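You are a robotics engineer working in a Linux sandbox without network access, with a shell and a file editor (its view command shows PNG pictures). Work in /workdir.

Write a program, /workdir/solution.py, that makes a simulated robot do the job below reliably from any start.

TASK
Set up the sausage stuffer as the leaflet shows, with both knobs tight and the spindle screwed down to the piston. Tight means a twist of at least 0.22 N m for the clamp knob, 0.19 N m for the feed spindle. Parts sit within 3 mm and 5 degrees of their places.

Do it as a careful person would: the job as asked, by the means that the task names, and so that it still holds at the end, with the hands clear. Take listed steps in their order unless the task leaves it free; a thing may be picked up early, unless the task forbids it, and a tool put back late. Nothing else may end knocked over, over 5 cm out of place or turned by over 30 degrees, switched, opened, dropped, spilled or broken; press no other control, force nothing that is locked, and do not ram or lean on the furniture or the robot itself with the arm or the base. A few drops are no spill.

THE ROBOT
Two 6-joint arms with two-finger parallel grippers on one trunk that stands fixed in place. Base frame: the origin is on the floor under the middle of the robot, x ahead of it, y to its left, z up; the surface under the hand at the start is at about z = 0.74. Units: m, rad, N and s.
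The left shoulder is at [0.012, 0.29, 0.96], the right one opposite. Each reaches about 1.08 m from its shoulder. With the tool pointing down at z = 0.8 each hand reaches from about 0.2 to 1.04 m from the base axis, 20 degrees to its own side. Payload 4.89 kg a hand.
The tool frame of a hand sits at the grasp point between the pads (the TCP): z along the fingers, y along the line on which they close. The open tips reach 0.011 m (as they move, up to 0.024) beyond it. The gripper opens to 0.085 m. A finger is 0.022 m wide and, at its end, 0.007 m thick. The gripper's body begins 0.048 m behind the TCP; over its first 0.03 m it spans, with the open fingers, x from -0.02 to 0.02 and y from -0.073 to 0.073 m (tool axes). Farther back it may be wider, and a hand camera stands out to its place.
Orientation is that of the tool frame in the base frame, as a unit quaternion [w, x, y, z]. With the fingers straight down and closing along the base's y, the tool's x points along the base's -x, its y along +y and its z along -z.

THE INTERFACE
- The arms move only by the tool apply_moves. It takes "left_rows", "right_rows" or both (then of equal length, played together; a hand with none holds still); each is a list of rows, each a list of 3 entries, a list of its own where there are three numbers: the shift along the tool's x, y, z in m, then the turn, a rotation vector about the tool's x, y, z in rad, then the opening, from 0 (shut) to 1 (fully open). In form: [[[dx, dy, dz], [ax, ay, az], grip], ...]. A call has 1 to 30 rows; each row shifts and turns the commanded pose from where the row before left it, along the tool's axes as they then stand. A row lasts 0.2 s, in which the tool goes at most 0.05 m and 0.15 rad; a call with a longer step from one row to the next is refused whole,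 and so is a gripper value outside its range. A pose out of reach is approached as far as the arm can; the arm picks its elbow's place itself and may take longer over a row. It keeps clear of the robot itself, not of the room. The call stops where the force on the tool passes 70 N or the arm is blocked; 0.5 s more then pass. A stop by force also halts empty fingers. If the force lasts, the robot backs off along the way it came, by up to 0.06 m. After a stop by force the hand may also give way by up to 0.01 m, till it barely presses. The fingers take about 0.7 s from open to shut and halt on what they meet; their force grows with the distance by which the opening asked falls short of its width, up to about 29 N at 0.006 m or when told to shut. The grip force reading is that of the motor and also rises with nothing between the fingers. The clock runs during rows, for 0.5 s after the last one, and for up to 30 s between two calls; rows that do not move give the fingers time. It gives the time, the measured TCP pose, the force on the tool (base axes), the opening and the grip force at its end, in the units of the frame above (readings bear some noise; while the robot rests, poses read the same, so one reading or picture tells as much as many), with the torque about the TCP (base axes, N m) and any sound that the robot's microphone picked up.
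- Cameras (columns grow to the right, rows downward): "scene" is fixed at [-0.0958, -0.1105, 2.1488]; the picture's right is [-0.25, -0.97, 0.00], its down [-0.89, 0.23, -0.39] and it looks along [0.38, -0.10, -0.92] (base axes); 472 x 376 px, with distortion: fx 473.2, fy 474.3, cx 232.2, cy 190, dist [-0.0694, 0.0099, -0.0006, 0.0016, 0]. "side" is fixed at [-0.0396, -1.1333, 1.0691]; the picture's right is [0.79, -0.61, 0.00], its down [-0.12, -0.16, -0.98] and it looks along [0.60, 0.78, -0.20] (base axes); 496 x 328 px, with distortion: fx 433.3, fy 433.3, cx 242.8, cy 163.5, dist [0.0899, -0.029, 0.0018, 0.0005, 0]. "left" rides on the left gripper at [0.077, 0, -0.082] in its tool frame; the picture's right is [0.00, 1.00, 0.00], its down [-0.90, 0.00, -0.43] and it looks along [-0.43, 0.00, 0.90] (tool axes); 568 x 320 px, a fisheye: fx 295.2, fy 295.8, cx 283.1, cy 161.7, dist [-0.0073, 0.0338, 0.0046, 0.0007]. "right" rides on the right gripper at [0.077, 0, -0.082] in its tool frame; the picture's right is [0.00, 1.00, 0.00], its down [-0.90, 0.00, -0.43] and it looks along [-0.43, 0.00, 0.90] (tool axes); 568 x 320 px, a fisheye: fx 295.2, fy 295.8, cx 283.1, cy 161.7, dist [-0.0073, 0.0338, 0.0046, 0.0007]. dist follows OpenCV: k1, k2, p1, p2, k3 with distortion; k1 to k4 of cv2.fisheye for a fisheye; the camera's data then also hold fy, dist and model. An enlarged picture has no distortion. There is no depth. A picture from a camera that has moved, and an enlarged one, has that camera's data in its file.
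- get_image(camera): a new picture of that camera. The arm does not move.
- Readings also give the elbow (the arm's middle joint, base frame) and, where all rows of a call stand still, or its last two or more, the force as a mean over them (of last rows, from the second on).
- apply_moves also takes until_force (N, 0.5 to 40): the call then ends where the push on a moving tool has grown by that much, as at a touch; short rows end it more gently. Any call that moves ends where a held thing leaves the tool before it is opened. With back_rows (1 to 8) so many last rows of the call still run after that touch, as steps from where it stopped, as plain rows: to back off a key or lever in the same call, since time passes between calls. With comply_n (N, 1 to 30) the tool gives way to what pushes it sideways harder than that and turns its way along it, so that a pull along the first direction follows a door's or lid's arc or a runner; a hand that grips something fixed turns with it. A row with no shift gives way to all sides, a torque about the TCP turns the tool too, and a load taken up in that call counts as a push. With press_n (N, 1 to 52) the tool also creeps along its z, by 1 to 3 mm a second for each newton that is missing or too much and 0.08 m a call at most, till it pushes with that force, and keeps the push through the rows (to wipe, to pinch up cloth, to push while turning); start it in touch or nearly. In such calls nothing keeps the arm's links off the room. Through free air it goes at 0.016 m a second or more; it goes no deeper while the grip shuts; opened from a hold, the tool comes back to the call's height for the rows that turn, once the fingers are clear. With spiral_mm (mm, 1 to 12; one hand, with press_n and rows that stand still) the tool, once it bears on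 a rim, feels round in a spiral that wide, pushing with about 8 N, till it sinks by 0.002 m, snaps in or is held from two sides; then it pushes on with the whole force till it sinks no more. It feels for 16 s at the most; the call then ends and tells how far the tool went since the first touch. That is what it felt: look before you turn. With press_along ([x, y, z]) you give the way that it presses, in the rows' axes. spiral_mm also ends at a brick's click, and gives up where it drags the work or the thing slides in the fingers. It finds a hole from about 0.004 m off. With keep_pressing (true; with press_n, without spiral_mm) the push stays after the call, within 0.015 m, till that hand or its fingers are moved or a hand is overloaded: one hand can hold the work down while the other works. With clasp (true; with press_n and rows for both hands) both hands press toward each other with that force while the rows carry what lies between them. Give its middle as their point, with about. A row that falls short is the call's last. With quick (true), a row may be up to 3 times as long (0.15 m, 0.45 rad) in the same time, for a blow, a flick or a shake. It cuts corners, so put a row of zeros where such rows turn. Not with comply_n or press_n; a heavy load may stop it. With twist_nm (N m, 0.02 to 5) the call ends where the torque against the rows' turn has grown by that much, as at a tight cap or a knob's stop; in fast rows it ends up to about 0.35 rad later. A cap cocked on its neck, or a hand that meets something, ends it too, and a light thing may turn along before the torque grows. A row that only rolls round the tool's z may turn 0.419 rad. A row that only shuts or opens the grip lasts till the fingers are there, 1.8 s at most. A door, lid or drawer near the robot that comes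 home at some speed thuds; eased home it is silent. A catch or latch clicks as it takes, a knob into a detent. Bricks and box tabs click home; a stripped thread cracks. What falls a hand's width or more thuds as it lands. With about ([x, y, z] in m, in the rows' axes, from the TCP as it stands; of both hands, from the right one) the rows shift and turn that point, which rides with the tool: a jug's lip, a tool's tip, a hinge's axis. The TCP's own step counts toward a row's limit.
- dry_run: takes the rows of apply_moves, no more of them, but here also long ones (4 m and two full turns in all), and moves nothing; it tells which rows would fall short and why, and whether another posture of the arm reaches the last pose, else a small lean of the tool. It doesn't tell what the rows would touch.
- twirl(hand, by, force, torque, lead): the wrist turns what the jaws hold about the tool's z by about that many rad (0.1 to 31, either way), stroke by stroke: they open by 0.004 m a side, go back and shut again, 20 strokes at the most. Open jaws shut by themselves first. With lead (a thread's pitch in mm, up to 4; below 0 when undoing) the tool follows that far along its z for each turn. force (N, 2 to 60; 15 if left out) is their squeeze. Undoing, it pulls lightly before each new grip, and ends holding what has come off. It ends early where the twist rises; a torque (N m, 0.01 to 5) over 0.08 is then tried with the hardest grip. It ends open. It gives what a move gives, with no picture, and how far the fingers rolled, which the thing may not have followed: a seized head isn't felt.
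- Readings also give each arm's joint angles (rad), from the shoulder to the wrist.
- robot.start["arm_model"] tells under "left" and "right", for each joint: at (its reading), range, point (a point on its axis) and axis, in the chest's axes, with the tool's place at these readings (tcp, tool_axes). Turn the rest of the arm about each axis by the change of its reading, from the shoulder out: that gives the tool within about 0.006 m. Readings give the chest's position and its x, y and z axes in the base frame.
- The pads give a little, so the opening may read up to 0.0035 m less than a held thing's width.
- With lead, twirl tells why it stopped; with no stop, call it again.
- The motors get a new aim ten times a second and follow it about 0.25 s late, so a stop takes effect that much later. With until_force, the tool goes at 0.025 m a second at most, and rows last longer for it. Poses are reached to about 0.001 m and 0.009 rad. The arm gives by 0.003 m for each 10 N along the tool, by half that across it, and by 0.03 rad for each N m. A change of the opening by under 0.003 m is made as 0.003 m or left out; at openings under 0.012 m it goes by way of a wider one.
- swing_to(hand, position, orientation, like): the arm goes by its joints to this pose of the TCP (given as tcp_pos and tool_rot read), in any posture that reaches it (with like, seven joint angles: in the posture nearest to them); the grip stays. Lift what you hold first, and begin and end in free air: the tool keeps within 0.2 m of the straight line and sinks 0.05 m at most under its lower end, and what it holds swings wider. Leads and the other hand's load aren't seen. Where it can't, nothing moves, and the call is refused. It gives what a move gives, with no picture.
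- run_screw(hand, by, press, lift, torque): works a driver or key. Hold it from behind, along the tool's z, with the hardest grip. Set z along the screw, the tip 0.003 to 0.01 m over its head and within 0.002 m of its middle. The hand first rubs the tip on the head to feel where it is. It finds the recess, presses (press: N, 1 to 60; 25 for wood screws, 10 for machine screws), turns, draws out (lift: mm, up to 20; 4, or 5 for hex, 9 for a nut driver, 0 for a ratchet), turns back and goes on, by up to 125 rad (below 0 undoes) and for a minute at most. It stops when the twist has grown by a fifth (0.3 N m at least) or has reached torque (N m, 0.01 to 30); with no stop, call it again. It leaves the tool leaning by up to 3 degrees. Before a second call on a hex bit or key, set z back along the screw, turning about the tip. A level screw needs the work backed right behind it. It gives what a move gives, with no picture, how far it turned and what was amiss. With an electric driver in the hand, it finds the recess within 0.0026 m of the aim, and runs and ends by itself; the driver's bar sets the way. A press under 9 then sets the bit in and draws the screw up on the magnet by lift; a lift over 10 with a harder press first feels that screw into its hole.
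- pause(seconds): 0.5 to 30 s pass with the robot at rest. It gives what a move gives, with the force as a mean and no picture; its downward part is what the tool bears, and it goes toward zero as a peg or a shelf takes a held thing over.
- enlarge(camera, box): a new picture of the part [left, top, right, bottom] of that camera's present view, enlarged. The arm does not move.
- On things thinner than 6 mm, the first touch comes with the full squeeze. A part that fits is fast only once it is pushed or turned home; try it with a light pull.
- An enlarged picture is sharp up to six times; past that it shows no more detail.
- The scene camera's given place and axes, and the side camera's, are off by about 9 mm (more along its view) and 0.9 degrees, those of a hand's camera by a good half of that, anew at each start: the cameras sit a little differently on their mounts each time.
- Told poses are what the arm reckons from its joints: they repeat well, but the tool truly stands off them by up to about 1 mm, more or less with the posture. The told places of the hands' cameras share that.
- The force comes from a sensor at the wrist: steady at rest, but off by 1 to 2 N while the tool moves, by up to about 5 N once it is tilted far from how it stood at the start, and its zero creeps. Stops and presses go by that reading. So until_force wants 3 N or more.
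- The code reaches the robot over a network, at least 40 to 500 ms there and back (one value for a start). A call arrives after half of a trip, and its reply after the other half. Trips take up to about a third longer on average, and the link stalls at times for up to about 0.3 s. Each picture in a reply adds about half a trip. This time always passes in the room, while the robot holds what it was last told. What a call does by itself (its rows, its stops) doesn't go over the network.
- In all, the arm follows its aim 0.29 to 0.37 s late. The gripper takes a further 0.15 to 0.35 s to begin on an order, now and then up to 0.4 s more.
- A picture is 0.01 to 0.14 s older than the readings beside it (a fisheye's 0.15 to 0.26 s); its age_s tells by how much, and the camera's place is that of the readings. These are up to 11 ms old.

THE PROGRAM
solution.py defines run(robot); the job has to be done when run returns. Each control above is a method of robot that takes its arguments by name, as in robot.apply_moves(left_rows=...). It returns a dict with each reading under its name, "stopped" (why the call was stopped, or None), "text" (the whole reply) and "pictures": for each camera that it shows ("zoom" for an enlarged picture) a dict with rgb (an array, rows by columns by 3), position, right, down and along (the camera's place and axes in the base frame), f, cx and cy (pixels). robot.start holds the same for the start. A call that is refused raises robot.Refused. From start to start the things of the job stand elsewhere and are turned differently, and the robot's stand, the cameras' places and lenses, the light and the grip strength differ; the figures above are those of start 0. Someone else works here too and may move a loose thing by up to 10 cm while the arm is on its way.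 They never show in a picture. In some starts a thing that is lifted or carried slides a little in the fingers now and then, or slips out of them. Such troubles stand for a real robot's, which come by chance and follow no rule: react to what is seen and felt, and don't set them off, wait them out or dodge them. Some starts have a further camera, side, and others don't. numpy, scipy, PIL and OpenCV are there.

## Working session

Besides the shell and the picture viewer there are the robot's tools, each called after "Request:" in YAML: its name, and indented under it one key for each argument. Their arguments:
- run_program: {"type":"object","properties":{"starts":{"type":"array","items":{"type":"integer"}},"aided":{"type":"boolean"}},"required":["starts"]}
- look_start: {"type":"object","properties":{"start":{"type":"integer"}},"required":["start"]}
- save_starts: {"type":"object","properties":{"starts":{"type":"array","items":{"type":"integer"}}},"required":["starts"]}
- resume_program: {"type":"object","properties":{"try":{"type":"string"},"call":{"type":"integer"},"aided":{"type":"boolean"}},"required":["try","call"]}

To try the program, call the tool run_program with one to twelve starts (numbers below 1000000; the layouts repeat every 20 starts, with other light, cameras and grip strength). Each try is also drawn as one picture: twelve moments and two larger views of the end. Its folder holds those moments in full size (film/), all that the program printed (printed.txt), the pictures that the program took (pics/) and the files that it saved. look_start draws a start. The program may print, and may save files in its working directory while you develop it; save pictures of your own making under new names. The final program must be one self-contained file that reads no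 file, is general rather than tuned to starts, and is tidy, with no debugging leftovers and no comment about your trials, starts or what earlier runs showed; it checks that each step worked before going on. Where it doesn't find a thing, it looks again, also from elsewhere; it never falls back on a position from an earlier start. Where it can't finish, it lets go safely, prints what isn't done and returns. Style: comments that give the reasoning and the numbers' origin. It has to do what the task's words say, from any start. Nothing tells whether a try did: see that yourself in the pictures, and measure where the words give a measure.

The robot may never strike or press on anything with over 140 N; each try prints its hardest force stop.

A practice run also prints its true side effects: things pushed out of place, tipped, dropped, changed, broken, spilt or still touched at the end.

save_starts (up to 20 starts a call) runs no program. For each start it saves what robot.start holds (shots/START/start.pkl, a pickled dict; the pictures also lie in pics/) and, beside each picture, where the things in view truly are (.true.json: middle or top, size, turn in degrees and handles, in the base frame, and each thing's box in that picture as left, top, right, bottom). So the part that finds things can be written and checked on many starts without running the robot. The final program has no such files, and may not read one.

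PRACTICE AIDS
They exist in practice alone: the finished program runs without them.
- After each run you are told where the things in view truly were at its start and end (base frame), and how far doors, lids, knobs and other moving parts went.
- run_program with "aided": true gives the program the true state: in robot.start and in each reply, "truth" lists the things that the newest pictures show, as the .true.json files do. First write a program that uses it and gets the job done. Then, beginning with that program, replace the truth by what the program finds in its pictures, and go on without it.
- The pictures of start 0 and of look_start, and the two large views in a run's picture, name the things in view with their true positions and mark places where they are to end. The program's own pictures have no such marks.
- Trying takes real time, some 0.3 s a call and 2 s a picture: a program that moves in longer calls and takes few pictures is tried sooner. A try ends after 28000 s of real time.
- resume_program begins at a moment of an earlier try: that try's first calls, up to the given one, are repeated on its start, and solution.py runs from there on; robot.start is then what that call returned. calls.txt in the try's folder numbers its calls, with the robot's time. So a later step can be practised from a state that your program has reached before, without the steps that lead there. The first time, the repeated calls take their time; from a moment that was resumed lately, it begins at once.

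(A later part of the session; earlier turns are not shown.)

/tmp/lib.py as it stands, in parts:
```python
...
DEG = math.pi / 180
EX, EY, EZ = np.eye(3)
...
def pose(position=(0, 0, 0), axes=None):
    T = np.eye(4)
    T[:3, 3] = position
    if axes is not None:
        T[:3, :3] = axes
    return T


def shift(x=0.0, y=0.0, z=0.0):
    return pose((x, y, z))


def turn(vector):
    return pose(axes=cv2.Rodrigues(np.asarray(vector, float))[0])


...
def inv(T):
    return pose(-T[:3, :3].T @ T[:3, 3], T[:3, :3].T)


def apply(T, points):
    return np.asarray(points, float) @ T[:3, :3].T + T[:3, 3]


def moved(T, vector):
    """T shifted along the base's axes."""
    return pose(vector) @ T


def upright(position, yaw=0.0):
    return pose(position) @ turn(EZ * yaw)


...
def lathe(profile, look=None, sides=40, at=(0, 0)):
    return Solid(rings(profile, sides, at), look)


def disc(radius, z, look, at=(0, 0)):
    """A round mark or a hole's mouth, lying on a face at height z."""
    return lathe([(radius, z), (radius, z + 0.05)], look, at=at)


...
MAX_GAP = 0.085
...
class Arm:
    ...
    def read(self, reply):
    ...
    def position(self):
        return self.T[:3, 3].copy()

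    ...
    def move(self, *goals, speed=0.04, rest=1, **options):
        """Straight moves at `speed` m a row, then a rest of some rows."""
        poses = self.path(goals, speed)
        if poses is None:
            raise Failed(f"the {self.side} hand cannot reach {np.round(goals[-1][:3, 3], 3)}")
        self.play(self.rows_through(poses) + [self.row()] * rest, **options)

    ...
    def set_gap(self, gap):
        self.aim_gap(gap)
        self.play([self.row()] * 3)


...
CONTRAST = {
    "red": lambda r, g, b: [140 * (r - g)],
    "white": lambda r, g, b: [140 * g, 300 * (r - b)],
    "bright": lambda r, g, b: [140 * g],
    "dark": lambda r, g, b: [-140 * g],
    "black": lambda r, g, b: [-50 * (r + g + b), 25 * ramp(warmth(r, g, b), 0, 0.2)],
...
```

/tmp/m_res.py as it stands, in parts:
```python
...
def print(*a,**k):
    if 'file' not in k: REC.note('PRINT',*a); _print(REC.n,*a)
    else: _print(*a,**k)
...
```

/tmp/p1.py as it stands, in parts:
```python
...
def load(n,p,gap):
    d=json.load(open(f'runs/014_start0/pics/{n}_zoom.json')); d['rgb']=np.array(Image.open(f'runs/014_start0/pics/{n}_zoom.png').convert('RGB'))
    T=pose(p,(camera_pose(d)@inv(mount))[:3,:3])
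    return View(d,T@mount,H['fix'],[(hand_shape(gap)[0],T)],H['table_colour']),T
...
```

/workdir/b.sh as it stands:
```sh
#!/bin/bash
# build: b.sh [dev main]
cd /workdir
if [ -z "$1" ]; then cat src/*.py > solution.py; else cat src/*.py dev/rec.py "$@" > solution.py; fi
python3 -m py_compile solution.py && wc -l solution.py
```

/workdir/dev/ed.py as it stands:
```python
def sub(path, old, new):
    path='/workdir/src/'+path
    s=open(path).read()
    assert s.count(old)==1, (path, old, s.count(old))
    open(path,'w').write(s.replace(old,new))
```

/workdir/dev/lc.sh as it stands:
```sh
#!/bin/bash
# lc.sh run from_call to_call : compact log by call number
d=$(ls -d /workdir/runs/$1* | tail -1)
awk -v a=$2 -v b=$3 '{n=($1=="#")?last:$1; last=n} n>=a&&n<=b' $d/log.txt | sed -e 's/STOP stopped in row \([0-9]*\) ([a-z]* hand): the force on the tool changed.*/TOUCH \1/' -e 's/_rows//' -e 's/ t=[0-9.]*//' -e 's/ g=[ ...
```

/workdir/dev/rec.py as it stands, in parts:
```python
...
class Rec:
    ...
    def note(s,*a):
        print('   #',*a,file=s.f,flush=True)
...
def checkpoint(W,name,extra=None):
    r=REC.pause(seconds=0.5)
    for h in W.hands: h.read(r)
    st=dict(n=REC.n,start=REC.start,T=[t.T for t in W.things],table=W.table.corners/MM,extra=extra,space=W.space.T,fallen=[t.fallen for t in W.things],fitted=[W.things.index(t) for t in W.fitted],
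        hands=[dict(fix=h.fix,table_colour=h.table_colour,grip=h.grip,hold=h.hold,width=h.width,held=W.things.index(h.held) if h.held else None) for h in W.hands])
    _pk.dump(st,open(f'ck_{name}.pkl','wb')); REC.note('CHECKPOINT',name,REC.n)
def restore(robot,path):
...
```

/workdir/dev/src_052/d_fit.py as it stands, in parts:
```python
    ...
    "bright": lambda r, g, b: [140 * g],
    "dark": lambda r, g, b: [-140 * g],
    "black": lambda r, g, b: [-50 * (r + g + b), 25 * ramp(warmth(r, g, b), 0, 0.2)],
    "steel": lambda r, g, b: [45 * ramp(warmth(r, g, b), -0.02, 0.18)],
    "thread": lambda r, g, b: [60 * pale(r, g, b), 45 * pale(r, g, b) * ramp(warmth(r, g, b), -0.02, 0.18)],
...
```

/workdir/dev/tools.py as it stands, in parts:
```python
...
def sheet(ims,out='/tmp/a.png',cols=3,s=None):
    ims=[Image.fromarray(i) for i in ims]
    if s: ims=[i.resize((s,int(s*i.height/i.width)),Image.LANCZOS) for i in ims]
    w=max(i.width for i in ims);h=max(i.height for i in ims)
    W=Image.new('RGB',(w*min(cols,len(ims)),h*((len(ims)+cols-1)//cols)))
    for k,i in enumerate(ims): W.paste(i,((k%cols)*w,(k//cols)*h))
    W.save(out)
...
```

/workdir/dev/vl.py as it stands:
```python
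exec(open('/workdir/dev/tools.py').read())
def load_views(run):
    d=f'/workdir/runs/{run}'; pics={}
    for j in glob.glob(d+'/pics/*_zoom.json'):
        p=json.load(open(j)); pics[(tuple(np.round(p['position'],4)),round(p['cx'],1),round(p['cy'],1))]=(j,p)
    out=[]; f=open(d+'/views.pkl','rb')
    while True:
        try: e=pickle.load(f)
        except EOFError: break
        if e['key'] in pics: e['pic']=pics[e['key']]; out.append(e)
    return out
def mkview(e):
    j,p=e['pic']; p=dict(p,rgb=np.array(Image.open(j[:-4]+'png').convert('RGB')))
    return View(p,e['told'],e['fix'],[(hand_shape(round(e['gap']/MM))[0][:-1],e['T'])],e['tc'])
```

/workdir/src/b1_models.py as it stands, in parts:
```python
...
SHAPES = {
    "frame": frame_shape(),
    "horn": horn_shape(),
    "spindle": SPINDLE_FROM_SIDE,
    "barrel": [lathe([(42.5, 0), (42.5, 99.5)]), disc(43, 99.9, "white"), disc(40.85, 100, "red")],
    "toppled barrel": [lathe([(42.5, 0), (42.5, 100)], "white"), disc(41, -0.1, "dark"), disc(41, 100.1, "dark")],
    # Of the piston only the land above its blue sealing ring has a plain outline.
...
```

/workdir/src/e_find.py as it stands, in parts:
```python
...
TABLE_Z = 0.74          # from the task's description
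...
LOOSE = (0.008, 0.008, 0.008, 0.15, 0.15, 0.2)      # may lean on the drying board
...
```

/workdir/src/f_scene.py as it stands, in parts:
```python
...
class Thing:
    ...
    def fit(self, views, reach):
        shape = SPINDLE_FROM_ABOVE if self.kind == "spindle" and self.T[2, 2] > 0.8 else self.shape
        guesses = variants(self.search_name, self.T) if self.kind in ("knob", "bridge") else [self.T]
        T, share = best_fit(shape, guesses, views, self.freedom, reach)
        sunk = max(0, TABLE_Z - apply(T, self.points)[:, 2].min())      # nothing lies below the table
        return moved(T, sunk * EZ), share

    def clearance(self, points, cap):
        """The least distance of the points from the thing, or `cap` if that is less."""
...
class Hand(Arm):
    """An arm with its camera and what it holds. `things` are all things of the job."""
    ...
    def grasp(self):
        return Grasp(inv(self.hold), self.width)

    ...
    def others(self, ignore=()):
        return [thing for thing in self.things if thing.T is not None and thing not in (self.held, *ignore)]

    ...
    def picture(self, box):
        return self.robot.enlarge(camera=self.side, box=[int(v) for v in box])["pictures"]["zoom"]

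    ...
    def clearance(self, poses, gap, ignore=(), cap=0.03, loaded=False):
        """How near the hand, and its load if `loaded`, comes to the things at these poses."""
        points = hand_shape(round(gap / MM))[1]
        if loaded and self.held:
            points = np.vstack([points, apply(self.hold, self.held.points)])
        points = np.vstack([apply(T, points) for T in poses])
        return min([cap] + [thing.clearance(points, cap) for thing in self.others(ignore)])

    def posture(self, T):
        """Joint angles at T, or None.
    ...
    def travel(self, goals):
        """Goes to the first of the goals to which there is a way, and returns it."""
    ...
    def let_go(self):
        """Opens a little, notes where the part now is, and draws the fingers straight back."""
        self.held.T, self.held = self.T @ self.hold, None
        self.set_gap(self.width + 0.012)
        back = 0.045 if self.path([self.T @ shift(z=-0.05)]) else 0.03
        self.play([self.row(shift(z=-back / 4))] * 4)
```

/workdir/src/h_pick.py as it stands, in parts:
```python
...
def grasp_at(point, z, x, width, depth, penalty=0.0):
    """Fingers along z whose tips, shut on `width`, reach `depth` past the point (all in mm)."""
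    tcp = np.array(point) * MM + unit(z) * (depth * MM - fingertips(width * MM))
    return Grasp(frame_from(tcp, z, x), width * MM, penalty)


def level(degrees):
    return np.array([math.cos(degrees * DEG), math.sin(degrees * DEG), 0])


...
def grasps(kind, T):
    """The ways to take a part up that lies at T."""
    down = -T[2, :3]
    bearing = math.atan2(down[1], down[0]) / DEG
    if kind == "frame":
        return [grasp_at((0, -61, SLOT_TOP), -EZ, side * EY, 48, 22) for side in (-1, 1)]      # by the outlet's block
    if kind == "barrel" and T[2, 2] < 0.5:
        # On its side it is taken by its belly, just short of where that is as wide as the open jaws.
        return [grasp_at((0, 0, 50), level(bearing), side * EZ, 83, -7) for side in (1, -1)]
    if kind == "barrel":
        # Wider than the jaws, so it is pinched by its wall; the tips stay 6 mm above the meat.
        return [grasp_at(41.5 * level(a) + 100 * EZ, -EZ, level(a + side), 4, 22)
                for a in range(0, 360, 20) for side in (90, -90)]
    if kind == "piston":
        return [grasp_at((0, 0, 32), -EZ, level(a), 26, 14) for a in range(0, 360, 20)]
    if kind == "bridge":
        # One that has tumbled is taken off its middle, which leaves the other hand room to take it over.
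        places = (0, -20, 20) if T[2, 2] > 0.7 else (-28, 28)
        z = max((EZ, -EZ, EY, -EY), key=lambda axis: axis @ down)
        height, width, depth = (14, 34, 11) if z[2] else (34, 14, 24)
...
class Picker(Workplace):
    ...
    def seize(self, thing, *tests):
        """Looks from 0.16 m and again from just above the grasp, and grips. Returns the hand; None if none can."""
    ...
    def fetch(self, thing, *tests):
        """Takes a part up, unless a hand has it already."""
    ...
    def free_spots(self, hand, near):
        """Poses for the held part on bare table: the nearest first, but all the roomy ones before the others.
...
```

```bash
cd /workdir && python dev/ov.py 053_start154:117,123,126,132,147,150; W=175 dev/lc.sh 053_start154 236 248;  W=175 dev/lc.sh 053_start154 303 310; W=175 dev/lc.sh 053_start154 380 390; cat dev/ov.py
```

```text
237 mv left=17 p=[0.8923,0.1336,0.9442] F=[0.67,0.52,0.13] M=[-0.09,0.13,-0.01] gap=0.0847 q6=-1.728  
   # fit 238 check 0.54 d [-2.86, -2.12, 0.22, -0.42, 0.32, 3.8]
   # fit 238 check 0.57 d [2.19, -1.63, 0.24, -0.25, -0.11, -2.89]
240 mv left=11 p=[0.8915,0.1339,0.8528] F=[0.19,0.23,0.49] M=[-0.02,0.05,0.01] gap=0.0847 q6=-0.958  
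   # fit 241 check 0.54 d [-0.88, -1.29, -0.18, -0.68, 0.56, -4.67]
   # fit 241 check 0.5 d [0.45, 0.23, 0.24, 0.34, -0.21, 0.18]
242 mv left=5 p=[0.8921,0.1328,0.8414] F=[0.15,0.45,0.43] M=[-0.09,0.04,0.02] gap=0.0847 q6=-0.934  
243 mv left=12 until_force=6 p=[0.8922,0.1328,0.8013] F=[0.4,0.3,0.5] M=[-0.03,0.05,0.01] gap=0.0847 q6=-0.934  
244 mv left=3 p=[0.8922,0.1326,0.8031] F=[-0.02,0.31,2.82] M=[-0.03,0.04,0.05] gap=0.083 q6=-0.935  
245 mv left=9 p=[0.8922,0.1327,0.8378] F=[0.0,0.1,0.5] M=[-0.01,0.02,0.01] gap=0.0721 q6=-0.935 STOP stopped in row 5 (left hand): the held thing left the tool; the commanded 
   # PRINT Try 5: the left hand was stopped: stopped in row 5 (left hand): the held thing left the tool; the commanded pose is now the measured one.
247 mv left=30 p=[0.8922,0.1329,0.9073] F=[0.3,0.0,0.0] M=[-0.01,0.04,-0.01] gap=0.0 q6=-0.935 STOP stopped in row 4 (left hand): the held thing left the tool; the commanded p
   # PRINT Try 6: the barrel slipped out of the left hand.
304 mv left=11 p=[0.8863,0.1316,0.8519] F=[0.48,0.5,0.55] M=[-0.1,0.07,0.03] gap=0.0853 q6=-0.935  
   # fit 305 check 0.54 d [-0.78, -0.89, -0.01, -0.33, 0.46, -2.08]
   # fit 305 check 0.52 d [0.42, -0.15, 0.09, 0.06, -0.24, 2.93]
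306 mv left=5 p=[0.8864,0.1317,0.8414] F=[0.4,0.03,0.51] M=[-0.07,0.01,0.02] gap=0.0853 q6=-0.925  
307 mv left=12 until_force=6 p=[0.8871,0.1311,0.8027] F=[2.1,1.5,3.1] M=[0.0,-0.05,-0.01] gap=0.0853 q6=-0.925  
308 mv left=3 p=[0.8866,0.131,0.8029] F=[0.97,1.06,2.78] M=[-0.04,-0.02,-0.01] gap=0.0833 q6=-0.925  
309 mv left=9 p=[0.887,0.1307,0.8466] F=[-2.7,2.1,12.2] M=[-0.12,0.22,-0.05] gap=0.0343 q6=-0.925 STOP stopped in row 5 (left hand): the held thing left the tool; the commande
   # PRINT Try 8: the barrel slipped out of the left hand.
381 mv left=11 p=[0.8753,0.1262,0.8516] F=[0.58,0.22,0.57] M=[0.0,0.09,0.02] gap=0.0847 q6=-0.913  
   # fit 382 check 0.53 d [-1.1, -1.61, 0.17, -0.78, 0.59, -1.93]
   # fit 382 check 0.5 d [0.59, -0.22, 0.09, 0.07, -0.21, 1.0]
383 mv left=5 p=[0.8806,0.128,0.8419] F=[0.27,0.07,0.45] M=[-0.01,0.08,0.0] gap=0.0847 q6=-0.916  
384 mv left=13 until_force=6 p=[0.8807,0.1279,0.8021] F=[0.4,0.1,1.5] M=[-0.02,0.07,0.03] gap=0.0847 q6=-0.916  
385 mv left=3 p=[0.8808,0.128,0.8023] F=[0.1,0.32,1.97] M=[-0.03,0.09,0.02] gap=0.0833 q6=-0.916  
386 mv left=9 p=[0.8803,0.1282,0.8423] F=[0.8,0.1,0.4] M=[-0.02,0.12,-0.01] gap=0.0694 q6=-0.916 STOP stopped in row 6 (left hand): the held thing left the tool; the commanded
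   # PRINT Try 9: the left hand was stopped: stopped in row 6 (left hand): the held thing left the tool; the commanded pose is now the measured one.
388 mv left=30 p=[0.88,0.1277,0.9009] F=[0.5,-0.3,0.3] M=[0.04,0.08,0.0] gap=0.0 q6=-0.916 STOP stopped in row 4 (left hand): the held thing left the tool; the commanded pose 
   # PRINT Try 10: the barrel slipped out of the left hand.
   # PRINT NOT DONE fitting the barrel
390 mv left=20 p=[0.4195,0.3626,1.1992] F=[0.25,0.1,0.37] M=[0.02,0.12,0.0] gap=0.0 q6=-0.22  
"""ov.py run:n,n,n ... -> /tmp/a.png"""
import sys,glob
from PIL import Image
fs=[]
for a in sys.argv[1:]:
    r,ns=a.split(':')
    for n in ns.split(','): fs+=sorted(glob.glob(f'/workdir/runs/{r}/ov/{int(n):03d}_*'))[-1:]
S=400; ims=[Image.open(f) for f in fs]; ims=[i.resize((int(i.width*S/max(i.size)),int(i.height*S/max(i.size))),Image.LANCZOS) for i in ims]
c=min(4,len(ims)); W=Image.new('RGB',(S*c,S*((len(ims)+c-1)//c)))
for k,i in enumerate(ims): W.paste(i,(k%c*S,k//c*S))
W.save('/tmp/a.png')
```

View /tmp/a.png

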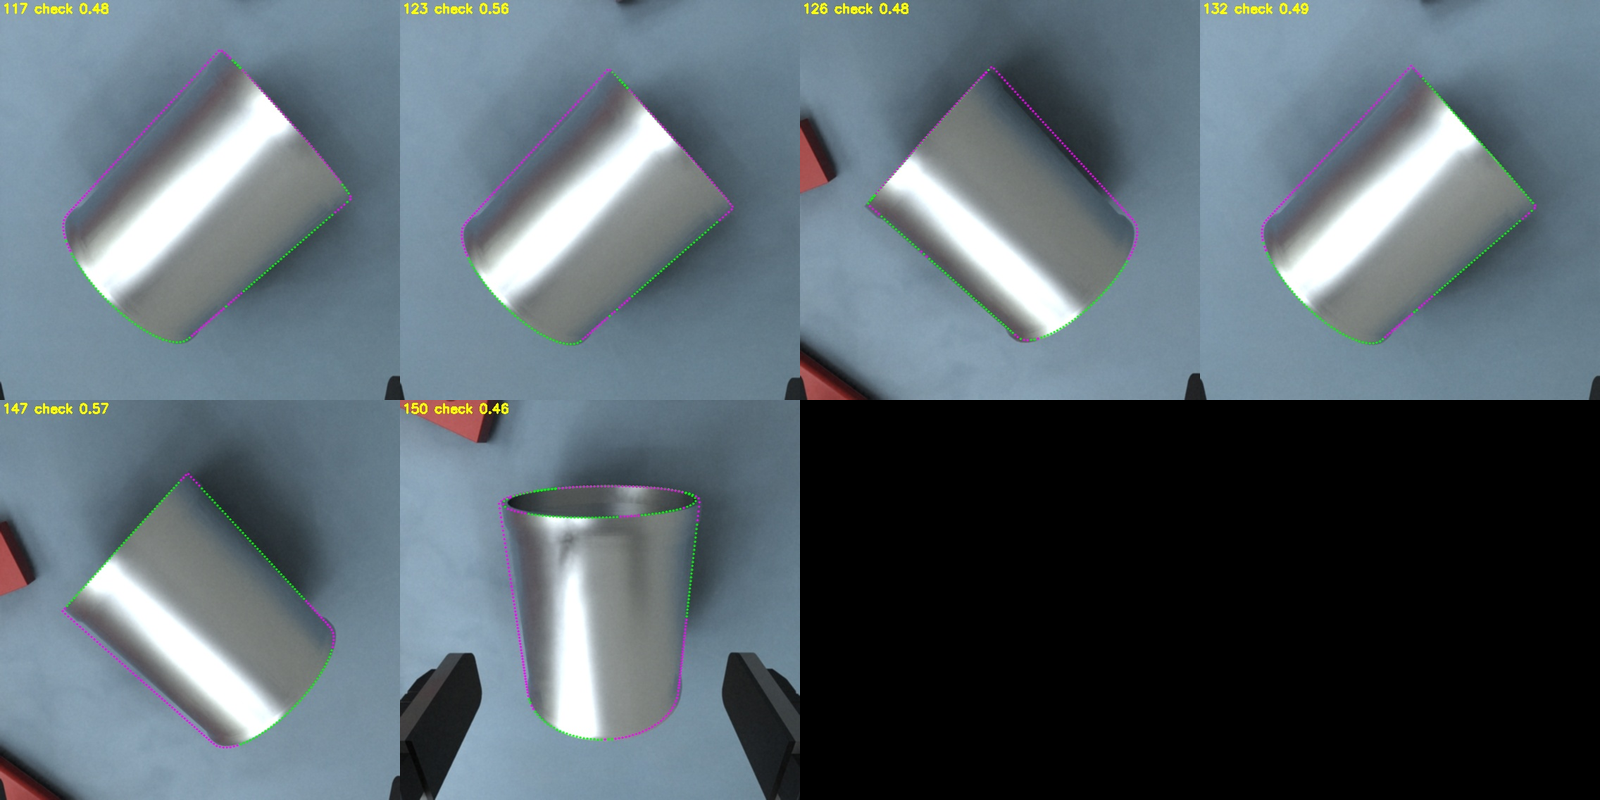

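```bash
cd /workdir && cat > /tmp/m_x.py <<'E'
def run(robot):
    W,_=restore(robot,'/workdir/runs/052_start154/ck_2.pkl')
    h=W.left; h.grip=1.0
    def say(l): print(l,np.round(h.position,4),np.round(h.force,1),h.gap,h.stopped)
    say('start')
    for k in range(8):
        h.move(moved(h.T,-0.003*EZ),speed=0.001,rest=2,until_force=15); say('down')
        if h.force[2]>25 or h.position[2]<0.786: break
    h.set_gap(0); say('shut')
    for k in range(4):
        h.move(moved(h.T,0.012*EZ),speed=0.004,rest=2); say('up')
    h.picture((130,20,440,320))
E
./b.sh /tmp/m_x.py; sed -n 40,48p runs/053_start154/calls.txt | cut -c1-150; grep -n "^15[0-4]" runs/053_start154/calls.txt | cut -c1-150
```

```text
2107 solution.py
40 95.4 s dry_run
41 97.9 s apply_moves
42 98.2 s enlarge
43 101.3 s pause
44 102.6 s pause
45 103.5 s dry_run
46 108.7 s apply_moves
47 109.0 s enlarge
48 109.5 s dry_run
150:150 291.8 s enlarge
151:151 294.1 s apply_moves
152:152 297.4 s apply_moves
153:153 299.8 s apply_moves
154:154 301.9 s apply_moves
```

Request:
resume_program:
  try: "053_start154"
  call: 152

```text
start 154: the program ran to its end; ended at 329 s after 11 calls; force stops 2, the hardest at 74 N; side effects: none; picture: runs/054_start154/film.png
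truly, at the start (base frame, m): stuffer frame middle [0.67, -0.022, 0.834], turned 26.0 degrees; stuffing horn middle [0.571, -0.243, 0.758], turned -27.0 degrees; filled barrel middle [0.894, 0.223, 0.79], turned -152.0 degrees; piston middle [0.639, 0.408, 0.756], turned 130.0 degrees; bridge middle [0.719, 0.191, 0.747], turned 0.0 degrees; clamp knob middle [0.537, -0.376, 0.75], turned -101.0 degrees; clamp knob middle [0.656, -0.362, 0.75], turned -93.0 degrees; feed spindle middle [0.74, -0.336, 0.752], turned 88.0 degrees; drying board middle [0.638, -0.21, 0.759], turned -91.0 degrees; leaflet middle [1.006, -0.391, 0.873], turned -86.0 degrees
truly, at the end (base frame, m): stuffer frame middle [0.67, -0.022, 0.834], turned 26.0 degrees; stuffing horn middle [0.723, -0.131, 0.774], turned 116.0 degrees; filled barrel middle [0.653, -0.15, 0.788], turned 118.0 degrees; piston middle [0.639, 0.408, 0.756], turned 130.0 degrees; bridge middle [0.719, 0.191, 0.747], turned 0.0 degrees; clamp knob middle [0.537, -0.376, 0.75], turned -101.0 degrees; clamp knob middle [0.656, -0.362, 0.75], turned -93.0 degrees; feed spindle middle [0.74, -0.336, 0.752], turned 88.0 degrees; drying board middle [0.639, -0.21, 0.759], turned -91.0 degrees
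start [ 0.6494 -0.0782  0.7948] [ 0.1 -0.9  2.1] 0.0857 stopped in row 4 (left hand): the force on the tool changed by as much as was asked; the commanded pose now lies on the row's line, as far along as the tool got
down [ 0.65   -0.0782  0.7943] [0.5 1.  6.6] 0.0864 None
down [ 0.6509 -0.078   0.7937] [ 0.3  2.8 11.5] 0.0864 None
down [ 0.651  -0.078   0.7933] [ 0.7  2.6 16.8] 0.0864 None
down [ 0.6517 -0.078   0.7929] [ 0.7  3.4 20.6] 0.086 None
down [ 0.6526 -0.0776  0.7925] [ 1.   4.7 26.5] 0.086 None
shut [ 0.6623 -0.0782  0.8148] [14.5  7.4 46.6] 0.0 None
up [ 0.6502 -0.0779  0.7906] [ 0.5  0.4 -0.3] 0.0 None
up [ 0.6502 -0.0777  0.8035] [ 0.8 -0.  -0.4] 0.0 None
up [ 0.65   -0.0778  0.8153] [ 0.5  0.1 -0.3] 0.0 None
up [ 0.6498 -0.0778  0.8271] [ 0.5 -0.1 -0.4] 0.0 None
```

```bash
cd /workdir && wc -l runs/05[234]_start154/calls.txt; paste runs/052_start154/calls.txt runs/053_start154/calls.txt runs/054_start154/calls.txt | sed -n '54,59p;104,114p;148,154p' | cut -c1-150
```

```text
  416 runs/052_start154/calls.txt
  390 runs/053_start154/calls.txt
  163 runs/054_start154/calls.txt
  969 total
54 121.3 s apply_moves	54 121.3 s apply_moves	54 121.3 s apply_moves
55 124.5 s apply_moves	55 124.5 s apply_moves	55 124.5 s apply_moves
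56 126.8 s apply_moves	56 126.8 s apply_moves	56 126.8 s apply_moves
57 128.9 s apply_moves	57 128.9 s apply_moves	57 128.9 s apply_moves
58 129.8 s dry_run	58 129.8 s dry_run	58 129.8 s dry_run
59 135.1 s apply_moves	59 135.1 s apply_moves	59 135.1 s apply_moves
104 222.5 s apply_moves	104 222.5 s apply_moves	104 222.5 s apply_moves
105 225.2 s apply_moves	105 225.2 s apply_moves	105 225.2 s apply_moves
106 225.5 s enlarge	106 225.5 s enlarge	106 225.5 s enlarge
107 226.7 s dry_run	107 226.7 s dry_run	107 226.7 s dry_run
108 229.1 s apply_moves	108 229.1 s apply_moves	108 233.2 s apply_moves
109 229.8 s dry_run	109 229.7 s dry_run	109 233.8 s dry_run
110 232.3 s apply_moves	110 232.2 s apply_moves	110 236.0 s apply_moves
111 232.5 s enlarge	111 232.4 s enlarge	111 236.2 s enlarge
112 232.9 s dry_run	112 232.9 s dry_run	112 236.7 s dry_run
113 235.6 s apply_moves	113 235.6 s apply_moves	113 239.4 s apply_moves
114 235.9 s enlarge	114 235.9 s enlarge	114 239.7 s enlarge
148 292.5 s apply_moves	148 288.5 s dry_run	148 291.6 s dry_run
149 292.8 s enlarge	149 291.6 s apply_moves	149 294.7 s apply_moves
150 293.1 s enlarge	150 291.8 s enlarge	150 295.0 s enlarge
151 294.0 s dry_run	151 294.1 s apply_moves	151 297.2 s apply_moves
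152 296.8 s apply_moves	152 297.4 s apply_moves	152 298.8 s apply_moves
153 297.1 s dry_run	153 299.8 s apply_moves	153 301.4 s apply_moves
154 300.1 s apply_moves	154 301.9 s apply_moves	154 304.1 s apply_moves
```

View /workdir/runs/054_start154/film.png

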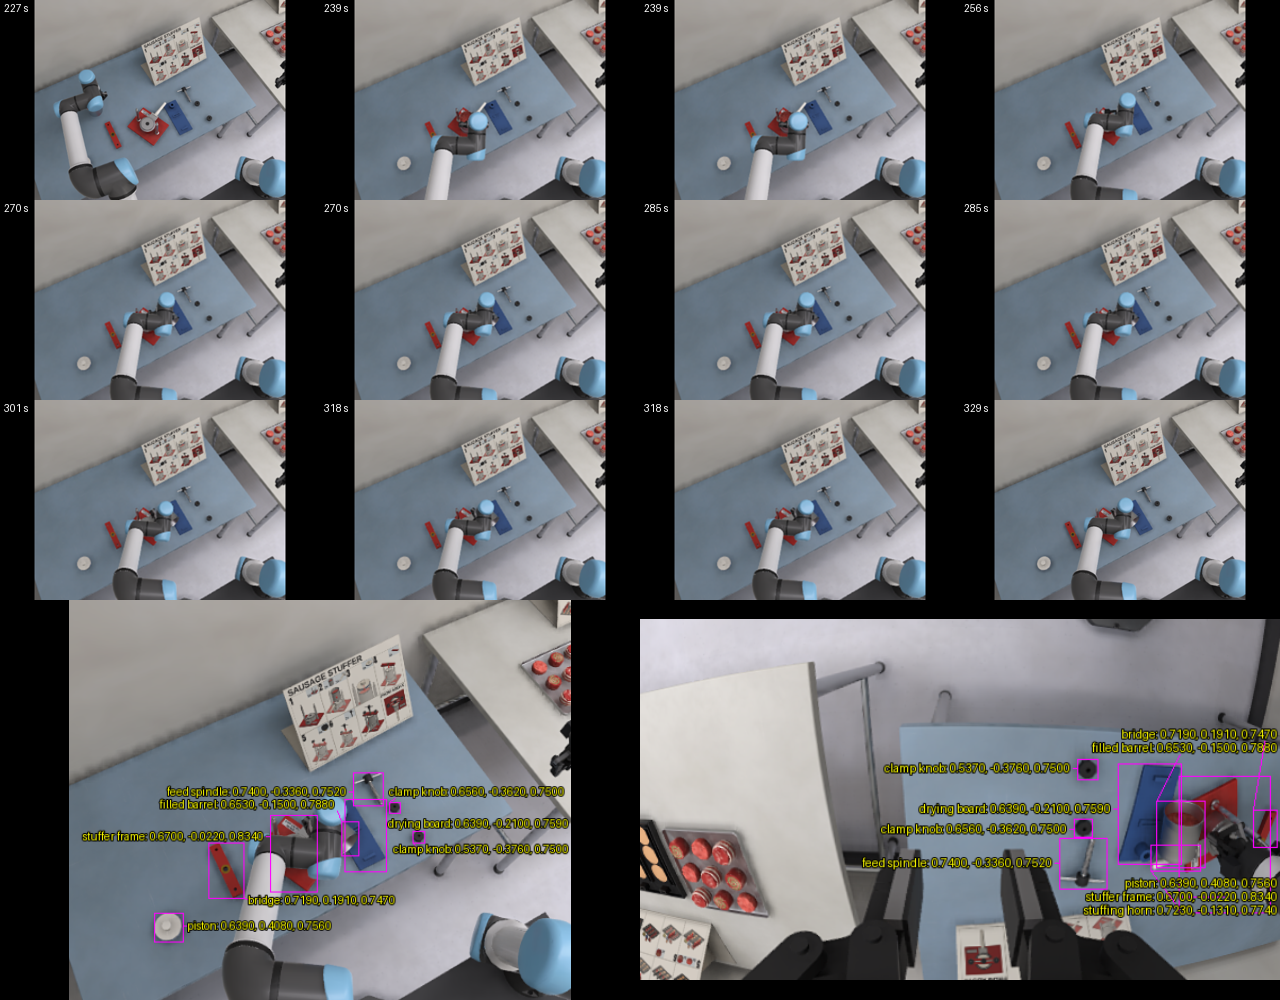

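```bash
cd /workdir && cat > /tmp/t3.py <<'E'
exec(open('/workdir/dev/vl.py').read())
E=[e for e in load_views('053_start154') if e['n'] in (117,123,126,132,138,144,147,150)]
V=[mkview(e) for e in E]; T0=E[-1]['things'][2]
for lab,shape in (("now",SHAPES["toppled barrel"]),
   *((f"r{r} L{a},{b} {look}",[lathe([(r,a),(r,b)],look),disc(41,a-0.1,"dark"),disc(41,b+0.1,"dark")]) for r in (42,41.5,41,40.5,40) for a,b in ((0,100),) for look in ("white",)),
   *((f"beads r{r}",[lathe([(r,1),(r,99)],"white"),lathe([(43,0),(43,3)],"white"),lathe([(43,97),(43,100)],"white"),disc(41,-0.1,"dark"),disc(41,100.1,"dark")]) for r in (41.5,41,40.5)),
   ):
    T,s=fit(shape,T0,V,LOOSE,0.004)
    print(lab,round(s,2),np.round(apply(T,0.05*EZ),4),[round(fit(shape,T,[v],LOOSE,0.002)[1],2) for v in V])
e=E[-1]; im=Image.open(e['pic'][0][:-4]+'png').convert('RGB'); print(im.size); im2=Image.open(E[2]['pic'][0][:-4]+'png').convert('RGB')
sheet([np.array(im),np.array(im2)],cols=2,s=700)
E
python /tmp/t3.py
```

```text
now 0.52 [0.893 0.134 0.783] [0.48, 0.56, 0.6, 0.49, 0.48, 0.48, 0.59, 0.54]
r42 L0,100 white 0.53 [0.893 0.134 0.783] [0.49, 0.49, 0.63, 0.5, 0.48, 0.49, 0.57, 0.52]
r41.5 L0,100 white 0.53 [0.894 0.135 0.783] [0.49, 0.55, 0.57, 0.49, 0.47, 0.56, 0.57, 0.48]
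r41 L0,100 white 0.48 [0.894 0.134 0.784] [0.49, 0.55, 0.66, 0.58, 0.56, 0.57, 0.68, 0.44]
r40.5 L0,100 white 0.54 [0.894 0.135 0.785] [0.47, 0.53, 0.77, 0.54, 0.52, 0.54, 0.79, 0.49]
r40 L0,100 white 0.51 [0.894 0.135 0.786] [0.45, 0.52, 0.48, 0.51, 0.51, 0.52, 0.48, 0.53]
beads r41.5 0.58 [0.894 0.135 0.782] [0.52, 0.53, 0.69, 0.63, 0.61, 0.56, 0.71, 0.56]
beads r41 0.59 [0.894 0.135 0.782] [0.49, 0.48, 0.82, 0.5, 0.48, 0.51, 0.83, 0.62]
beads r40.5 0.55 [0.894 0.135 0.783] [0.48, 0.49, 0.63, 0.45, 0.46, 0.45, 0.81, 0.63]
(568, 568)
```

View /tmp/a.png

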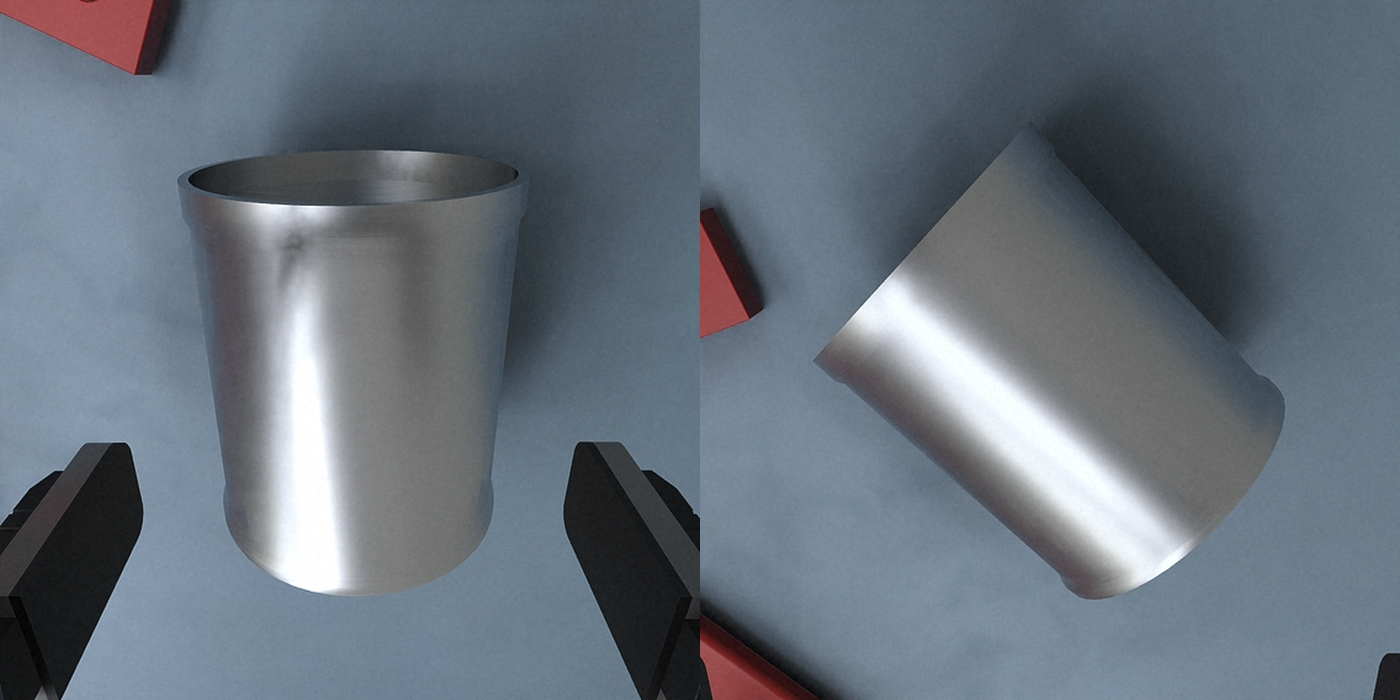

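```bash
cd /workdir && cat > /tmp/t3.py <<'E'
exec(open('/workdir/dev/vl.py').read())
E=[e for e in load_views('053_start154') if e['n'] in (117,123,126,132,138,144,147,150)]
V=[mkview(e) for e in E]; T0=E[-1]['things'][2]
for g in (140,200,280):
  CONTRAST["mirror"]=lambda r,gg,b,g=g:[g*gg,-g*gg,300*(r-b)]
  for r in (42.3,42,41.7):
    shape=[lathe([(r,0),(r,100)],"mirror"),disc(40.5,-0.1,"dark"),disc(40.5,100.1,"dark")]
    T,s=fit(shape,T0,V,LOOSE,0.004)
    wrong=[fit(shape,moved(T,d),[v],LOOSE,0.012)[1] for v in V[1:3] for d in ((0.04,0.02,0),(-0.04,0.03,0),(0.03,-0.04,0),(0,0.07,0))]
    print(g,r,round(s,2),np.round(apply(T,0.05*EZ),4),[round(fit(shape,T@shift(0.003,0,0.003),[v],LOOSE,0.012)[1],2) for v in V],np.round(wrong,2))
E
python /tmp/t3.py
```

```text
140 42.3 0.62 [0.893 0.134 0.783] [0.55, 0.66, 0.58, 0.68, 0.64, 0.66, 0.65, 0.6] [0.23 0.   0.11 0.14 0.3  0.   0.16 0.16]
140 42 0.65 [0.893 0.135 0.783] [0.58, 0.68, 0.71, 0.68, 0.69, 0.69, 0.75, 0.6] [0.26 0.   0.11 0.13 0.32 0.   0.16 0.15]
140 41.7 0.58 [0.894 0.134 0.783] [0.58, 0.7, 0.73, 0.67, 0.57, 0.71, 0.71, 0.6] [0.24 0.   0.1  0.13 0.28 0.   0.16 0.15]
200 42.3 0.63 [0.893 0.135 0.783] [0.58, 0.68, 0.59, 0.7, 0.69, 0.59, 0.58, 0.65] [0.26 0.   0.15 0.14 0.3  0.   0.17 0.17]
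200 42 0.65 [0.893 0.135 0.783] [0.6, 0.7, 0.74, 0.59, 0.6, 0.69, 0.71, 0.55] [0.27 0.   0.13 0.13 0.27 0.   0.16 0.16]
200 41.7 0.61 [0.894 0.134 0.783] [0.65, 0.65, 0.85, 0.64, 0.76, 0.65, 0.9, 0.65] [0.26 0.   0.13 0.12 0.29 0.   0.17 0.13]
280 42.3 0.64 [0.893 0.135 0.783] [0.59, 0.63, 0.58, 0.64, 0.6, 0.57, 0.79, 0.57] [0.26 0.   0.17 0.15 0.29 0.   0.16 0.16]
280 42 0.66 [0.893 0.135 0.783] [0.7, 0.68, 0.75, 0.7, 0.6, 0.63, 0.58, 0.62] [0.19 0.02 0.17 0.17 0.29 0.   0.17 0.19]
280 41.7 0.64 [0.894 0.134 0.783] [0.68, 0.68, 0.73, 0.7, 0.67, 0.66, 0.89, 0.61] [0.26 0.   0.15 0.15 0.28 0.   0.17 0.2 ]
```

```bash
cd /workdir && cat > /tmp/e.py <<'E'
exec(open('/workdir/dev/ed.py').read())
sub('b1_models.py','''[lathe([(42.5, 0), (42.5, 100)], "white"), disc(41, -0.1, "dark"), disc(41, 100.1, "dark")],''','''[lathe([(41.8, 0), (41.8, 100)], "mirror"), disc(40.5, -0.1, "dark"), disc(40.5, 100.1, "dark")],''')
sub('d_fit.py','''    "dark": lambda r, g, b: [-140 * g],
''','''    "dark": lambda r, g, b: [-140 * g],
    "mirror": lambda r, g, b: [200 * g, -200 * g, 300 * (r - b)],
''')
E
python /tmp/e.py; cat > /tmp/m_x.py <<'E'
def run(robot):
    W,_=restore(robot,'/workdir/runs/052_start154/ck_2.pkl')
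    h=W.left; h.grip=1.0; b=W.barrel
    b.fallen=True; REC.n=108; b.T=upright((0.8875,0.2,0.74))
    def say(l): print(l,np.round(h.position,4),np.round(h.force,1),h.gap,h.stopped)
    def take(s,thing,grasp):
        goal=thing.T@grasp.local
        print('centre',thing.middle)
        h.move(goal@shift(z=-0.04),rest=4); h.move(goal,speed=0.005,until_force=6); say('start')
        for k in range(7):
            h.move(moved(h.aim,-0.003*EZ),speed=0.001,rest=2,until_force=12); say('down')
            if h.force[2]>25 or h.position[2]<0.787: break
        h.set_gap(0); say('shut')
        for k in range(4):
            h.move(moved(h.T,0.012*EZ),speed=0.004,rest=2,until_force=30); say('up')
        h.picture((130,20,440,320))
    Hand.take=take
    W.seize(b,anyhow)
E
./b.sh /tmp/m_x.py
```

```text
2114 solution.py
```

Request:
resume_program:
  try: "052_start154"
  call: 108

```text
start 154: the program crashed; ended at 339 s after 66 calls; force stops 0; side effects: none; picture: runs/055_start154/film.png
truly, at the start (base frame, m): stuffer frame middle [0.67, -0.022, 0.834], turned 26.0 degrees; stuffing horn middle [0.571, -0.243, 0.758], turned -27.0 degrees; filled barrel middle [0.894, 0.223, 0.79], turned -152.0 degrees; piston middle [0.639, 0.408, 0.756], turned 130.0 degrees; bridge middle [0.719, 0.191, 0.747], turned 0.0 degrees; clamp knob middle [0.537, -0.376, 0.75], turned -101.0 degrees; clamp knob middle [0.656, -0.362, 0.75], turned -93.0 degrees; feed spindle middle [0.74, -0.336, 0.752], turned 88.0 degrees; drying board middle [0.638, -0.21, 0.759], turned -91.0 degrees; leaflet middle [1.006, -0.391, 0.873], turned -86.0 degrees
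truly, at the end (base frame, m): stuffer frame middle [0.67, -0.022, 0.834], turned 26.0 degrees; stuffing horn middle [0.722, -0.131, 0.774], turned 116.0 degrees; filled barrel middle [0.668, -0.017, 0.842], turned -166.0 degrees; piston middle [0.639, 0.408, 0.756], turned 130.0 degrees; bridge middle [0.719, 0.191, 0.747], turned 0.0 degrees; clamp knob middle [0.537, -0.376, 0.75], turned -101.0 degrees; clamp knob middle [0.656, -0.362, 0.75], turned -93.0 degrees; feed spindle middle [0.74, -0.336, 0.752], turned 88.0 degrees
Traceback (most recent call last):
  File "solution.py", line 2114, in run
    W.seize(b,anyhow)
    ~~~~~~~^^^^^^^^^^
  File "solution.py", line 1429, in seize
    views = self.locate(looker, thing)
  File "solution.py", line 1309, in locate
    raise Failed(f"the {thing.kind} is not clear to see")
<run_path>.Failed: the barrel is not clear to see
```

```bash
cd /workdir && for d in runs/052_start1*; do echo "$d $(wc -l < $d/printed.txt) $(grep 'CHECKPOINT 2' $d/log.txt) $(python - <<E
import pickle,numpy as np
s=pickle.load(open('$d/ck_2.pkl','rb')); print('frame',np.round(s['T'][0][:2,3],2),'barrel',np.round(s['T'][2][:2,3],2))
E
)"; done
cat > dev/topple.py <<'E'

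def topple(W,bearing,near=None):
    """practice set-up: lays the barrel on its side with the mouth toward `bearing`"""
    b=W.barrel; h=W.fetch(b,anyhow)
    near=h.position if near is None else np.array([*near,TABLE_Z])
    d=level(bearing)
    for T0 in itertools.islice(W.free_spots(h,near),400):
        if min(o.clearance(apply(moved(T0,0.06*d),b.points),0.1) for o in h.others())<0.02: continue
        T=pose(T0[:3,3])@turn(np.cross(EZ,d)*53*DEG)@pose(axes=T0[:3,:3])
        T=moved(T,(TABLE_Z+0.004-apply(T,b.points)[:,2].min())*EZ); tool=T@inv(h.hold)
        if h.posture(tool) is not None and h.posture(tool@shift(z=-0.1)) is not None and h.clearance([tool,tool@shift(z=-0.1)],0.03)>0.01: break
    else: raise SystemExit('no spot')
    h.travel([moved(tool,0.02*EZ)]); h.move(moved(tool,-0.01*EZ),speed=0.003,until_force=3)
    h.let_go(); h.move(h.T@shift(z=-0.05),rest=8)
    b.T=upright((*T[:2,3],TABLE_Z)); b.fallen=True; REC.note('TOPPLED')
    h.move(moved(h.T,0.1*EZ))
E
```

```text
runs/052_start152 0    # CHECKPOINT 2 75 frame [0.71 0.14] barrel [0.73 0.33]
runs/052_start153 0    # CHECKPOINT 2 111 frame [0.76 0.  ] barrel [0.66 0.25]
runs/052_start154 12    # CHECKPOINT 2 93 frame [ 0.67 -0.02] barrel [0.89 0.22]
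runs/052_start155 0    # CHECKPOINT 2 75 frame [0.68 0.01] barrel [0.52 0.25]
runs/052_start156 1    # CHECKPOINT 2 75 frame [0.64 0.02] barrel [ 0.83 -0.01]
runs/052_start157 0    # CHECKPOINT 2 72 frame [ 0.64 -0.02] barrel [0.48 0.2 ]
runs/052_start158 1    # CHECKPOINT 2 95 frame [0.57 0.02] barrel [0.54 0.31]
runs/052_start159 1    # CHECKPOINT 2 75 frame [0.46 0.01] barrel [0.68 0.14]
runs/052_start160 0    # CHECKPOINT 2 89 frame [ 0.48 -0.25] barrel [ 0.36 -0.05]
runs/052_start161 0    # CHECKPOINT 2 76 frame [0.61 0.09] barrel [0.41 0.01]
runs/052_start162 0    # CHECKPOINT 2 90 frame [0.61 0.13] barrel [0.79 0.25]
runs/052_start163 4    # CHECKPOINT 2 116 frame [0.62 0.07] barrel [ 0.45 -0.06]
```

```bash
cd /workdir && cat > /tmp/m_x.py <<'E'
def run(robot):
    W,_=restore(robot,'/workdir/runs/052_start155/ck_2.pkl')
    h=W.left; b=W.barrel
    for x in W.hands: x.grip=min(1,x.gap/MAX_GAP+0.002)
    topple(W,100)
    checkpoint(W,'t')
    def take(h,thing,grasp):
        def say(l): print(l,REC.n,np.round(h.position,4),np.round(h.force,1),h.gap,h.stopped)
        goal=thing.T@grasp.local
        print('centre',thing.middle)
        h.move(goal@shift(z=-0.04),rest=4); h.move(goal,speed=0.005,until_force=6); say('start')
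        for k in range(7):
            h.move(moved(h.aim,-0.003*EZ),speed=0.001,rest=2,until_force=12); say('down')
            if h.force[2]>25 or h.position[2]<0.787: break
        h.set_gap(0); say('shut')
        for k in range(4):
            h.move(moved(h.T,0.012*EZ),speed=0.004,rest=2,until_force=30); say('up')
        h.picture((130,20,440,320))
    Hand.take=take
    W.seize(b,anyhow)
E
./b.sh dev/topple.py /tmp/m_x.py
```

```text
2132 solution.py
```

Request:
resume_program:
  try: "052_start155"
  call: 75

```text
start 155: the program ran to its end; ended at 257 s after 50 calls; force stops 0; side effects: stuffer barrel is still touched; picture: runs/056_start155/film.png
truly, at the start (base frame, m): stuffer frame middle [0.684, 0.009, 0.834], turned 106.0 degrees; stuffing horn middle [0.585, -0.336, 0.753], turned -92.0 degrees; filled barrel middle [0.524, 0.253, 0.79], turned -105.0 degrees; piston middle [0.685, 0.389, 0.756], turned -68.0 degrees; bridge middle [0.689, 0.251, 0.747], turned 27.0 degrees; clamp knob middle [0.793, -0.201, 0.75], turned -94.0 degrees; clamp knob middle [0.555, -0.272, 0.75], turned -14.0 degrees; feed spindle middle [0.766, -0.312, 0.752], turned -96.0 degrees; drying board middle [0.65, -0.17, 0.759], turned -90.0 degrees
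truly, at the end (base frame, m): stuffer frame middle [0.684, 0.009, 0.834], turned 106.0 degrees; stuffing horn middle [0.801, 0.042, 0.774], turned 106.0 degrees; filled barrel middle [0.491, 0.314, 0.83], turned -166.0 degrees; piston middle [0.685, 0.389, 0.756], turned -68.0 degrees; bridge middle [0.689, 0.251, 0.747], turned 27.0 degrees; clamp knob middle [0.793, -0.201, 0.75], turned -94.0 degrees; clamp knob middle [0.555, -0.272, 0.75], turned -14.0 degrees; feed spindle middle [0.766, -0.312, 0.752], turned -96.0 degrees
centre [0.48975901 0.31346168 0.78303928]
start 114 [0.4903 0.3135 0.8012] [ 0.9 -0.3  0.4] 0.0852 None
down 115 [0.4901 0.3134 0.7988] [-0.6 -0.1  1.4] 0.0852 None
down 116 [0.4898 0.3136 0.796 ] [ 0.6 -0.2  0.8] 0.0852 None
down 117 [0.4898 0.3133 0.7923] [ 0.8 -0.4  0.4] 0.0852 None
down 118 [0.4897 0.3135 0.7902] [ 0.8 -0.6  0.7] 0.0852 None
down 119 [0.4895 0.3133 0.7863] [ 1.1 -0.3  1. ] 0.0852 None
shut 120 [0.4895 0.3134 0.7865] [ 1.1 -0.1  1.5] 0.0848 None
up 121 [0.4905 0.3136 0.7985] [ 0.3  0.4 -5.9] 0.0848 None
up 122 [0.4902 0.3138 0.81  ] [ 0.2 -0.5 -5.2] 0.0848 None
up 123 [0.491  0.3141 0.822 ] [ 0.1 -0.1 -6.7] 0.0848 None
up 124 [0.4907 0.3139 0.8344] [ 0.8  0.1 -6. ] 0.0848 None
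```

```bash
cd /workdir && cat > /tmp/e.py <<'E'
exec(open('/workdir/dev/ed.py').read())
sub('h_pick.py','''        # On its side it is taken by its belly, just short of where that is as wide as the open jaws.
        return [grasp_at((0, 0, 50), level(bearing), side * EZ, 83, -7) for side in (1, -1)]
    if kind == "barrel":
        # Wider than the jaws, so it is pinched by its wall; the tips stay 6 mm above the meat.
''','''        # On its side it rolls to the middle between the open jaws, which can then just take its belly.
        return [grasp_at((0, 0, 50), level(bearing), side * EZ, 85, 7) for side in (1, -1)]
    if kind == "barrel":
        # Its rim is wider than the jaws, so it is pinched by its wall; the tips stay 6 mm above the meat.
''')
E
python /tmp/e.py; grep CHECKPOINT runs/056_start155/log.txt; dev/mk_resume.sh 056_start155 t 3 3 'pass'
```

```text
   # CHECKPOINT t 97
2117 solution.py
```

Request:
resume_program:
  try: "056_start155"
  call: 97

```text
start 155: the program ran to its end; ended at 302 s after 50 calls; force stops 0; side effects: none; picture: runs/057_start155/film.png
truly, at the start (base frame, m): stuffer frame middle [0.684, 0.009, 0.834], turned 106.0 degrees; stuffing horn middle [0.585, -0.336, 0.753], turned -92.0 degrees; filled barrel middle [0.524, 0.253, 0.79], turned -105.0 degrees; piston middle [0.685, 0.389, 0.756], turned -68.0 degrees; bridge middle [0.689, 0.251, 0.747], turned 27.0 degrees; clamp knob middle [0.793, -0.201, 0.75], turned -94.0 degrees; clamp knob middle [0.555, -0.272, 0.75], turned -14.0 degrees; feed spindle middle [0.766, -0.312, 0.752], turned -96.0 degrees; drying board middle [0.65, -0.17, 0.759], turned -90.0 degrees
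truly, at the end (base frame, m): stuffer frame middle [0.684, 0.009, 0.834], turned 106.0 degrees; stuffing horn middle [0.801, 0.042, 0.774], turned 106.0 degrees; filled barrel middle [0.679, 0.007, 0.842], turned -96.0 degrees; piston middle [0.685, 0.389, 0.756], turned -68.0 degrees; bridge middle [0.689, 0.251, 0.747], turned 27.0 degrees; clamp knob middle [0.793, -0.201, 0.75], turned -94.0 degrees; clamp knob middle [0.555, -0.272, 0.75], turned -14.0 degrees; feed spindle middle [0.766, -0.312, 0.752], turned -96.0 degrees
```

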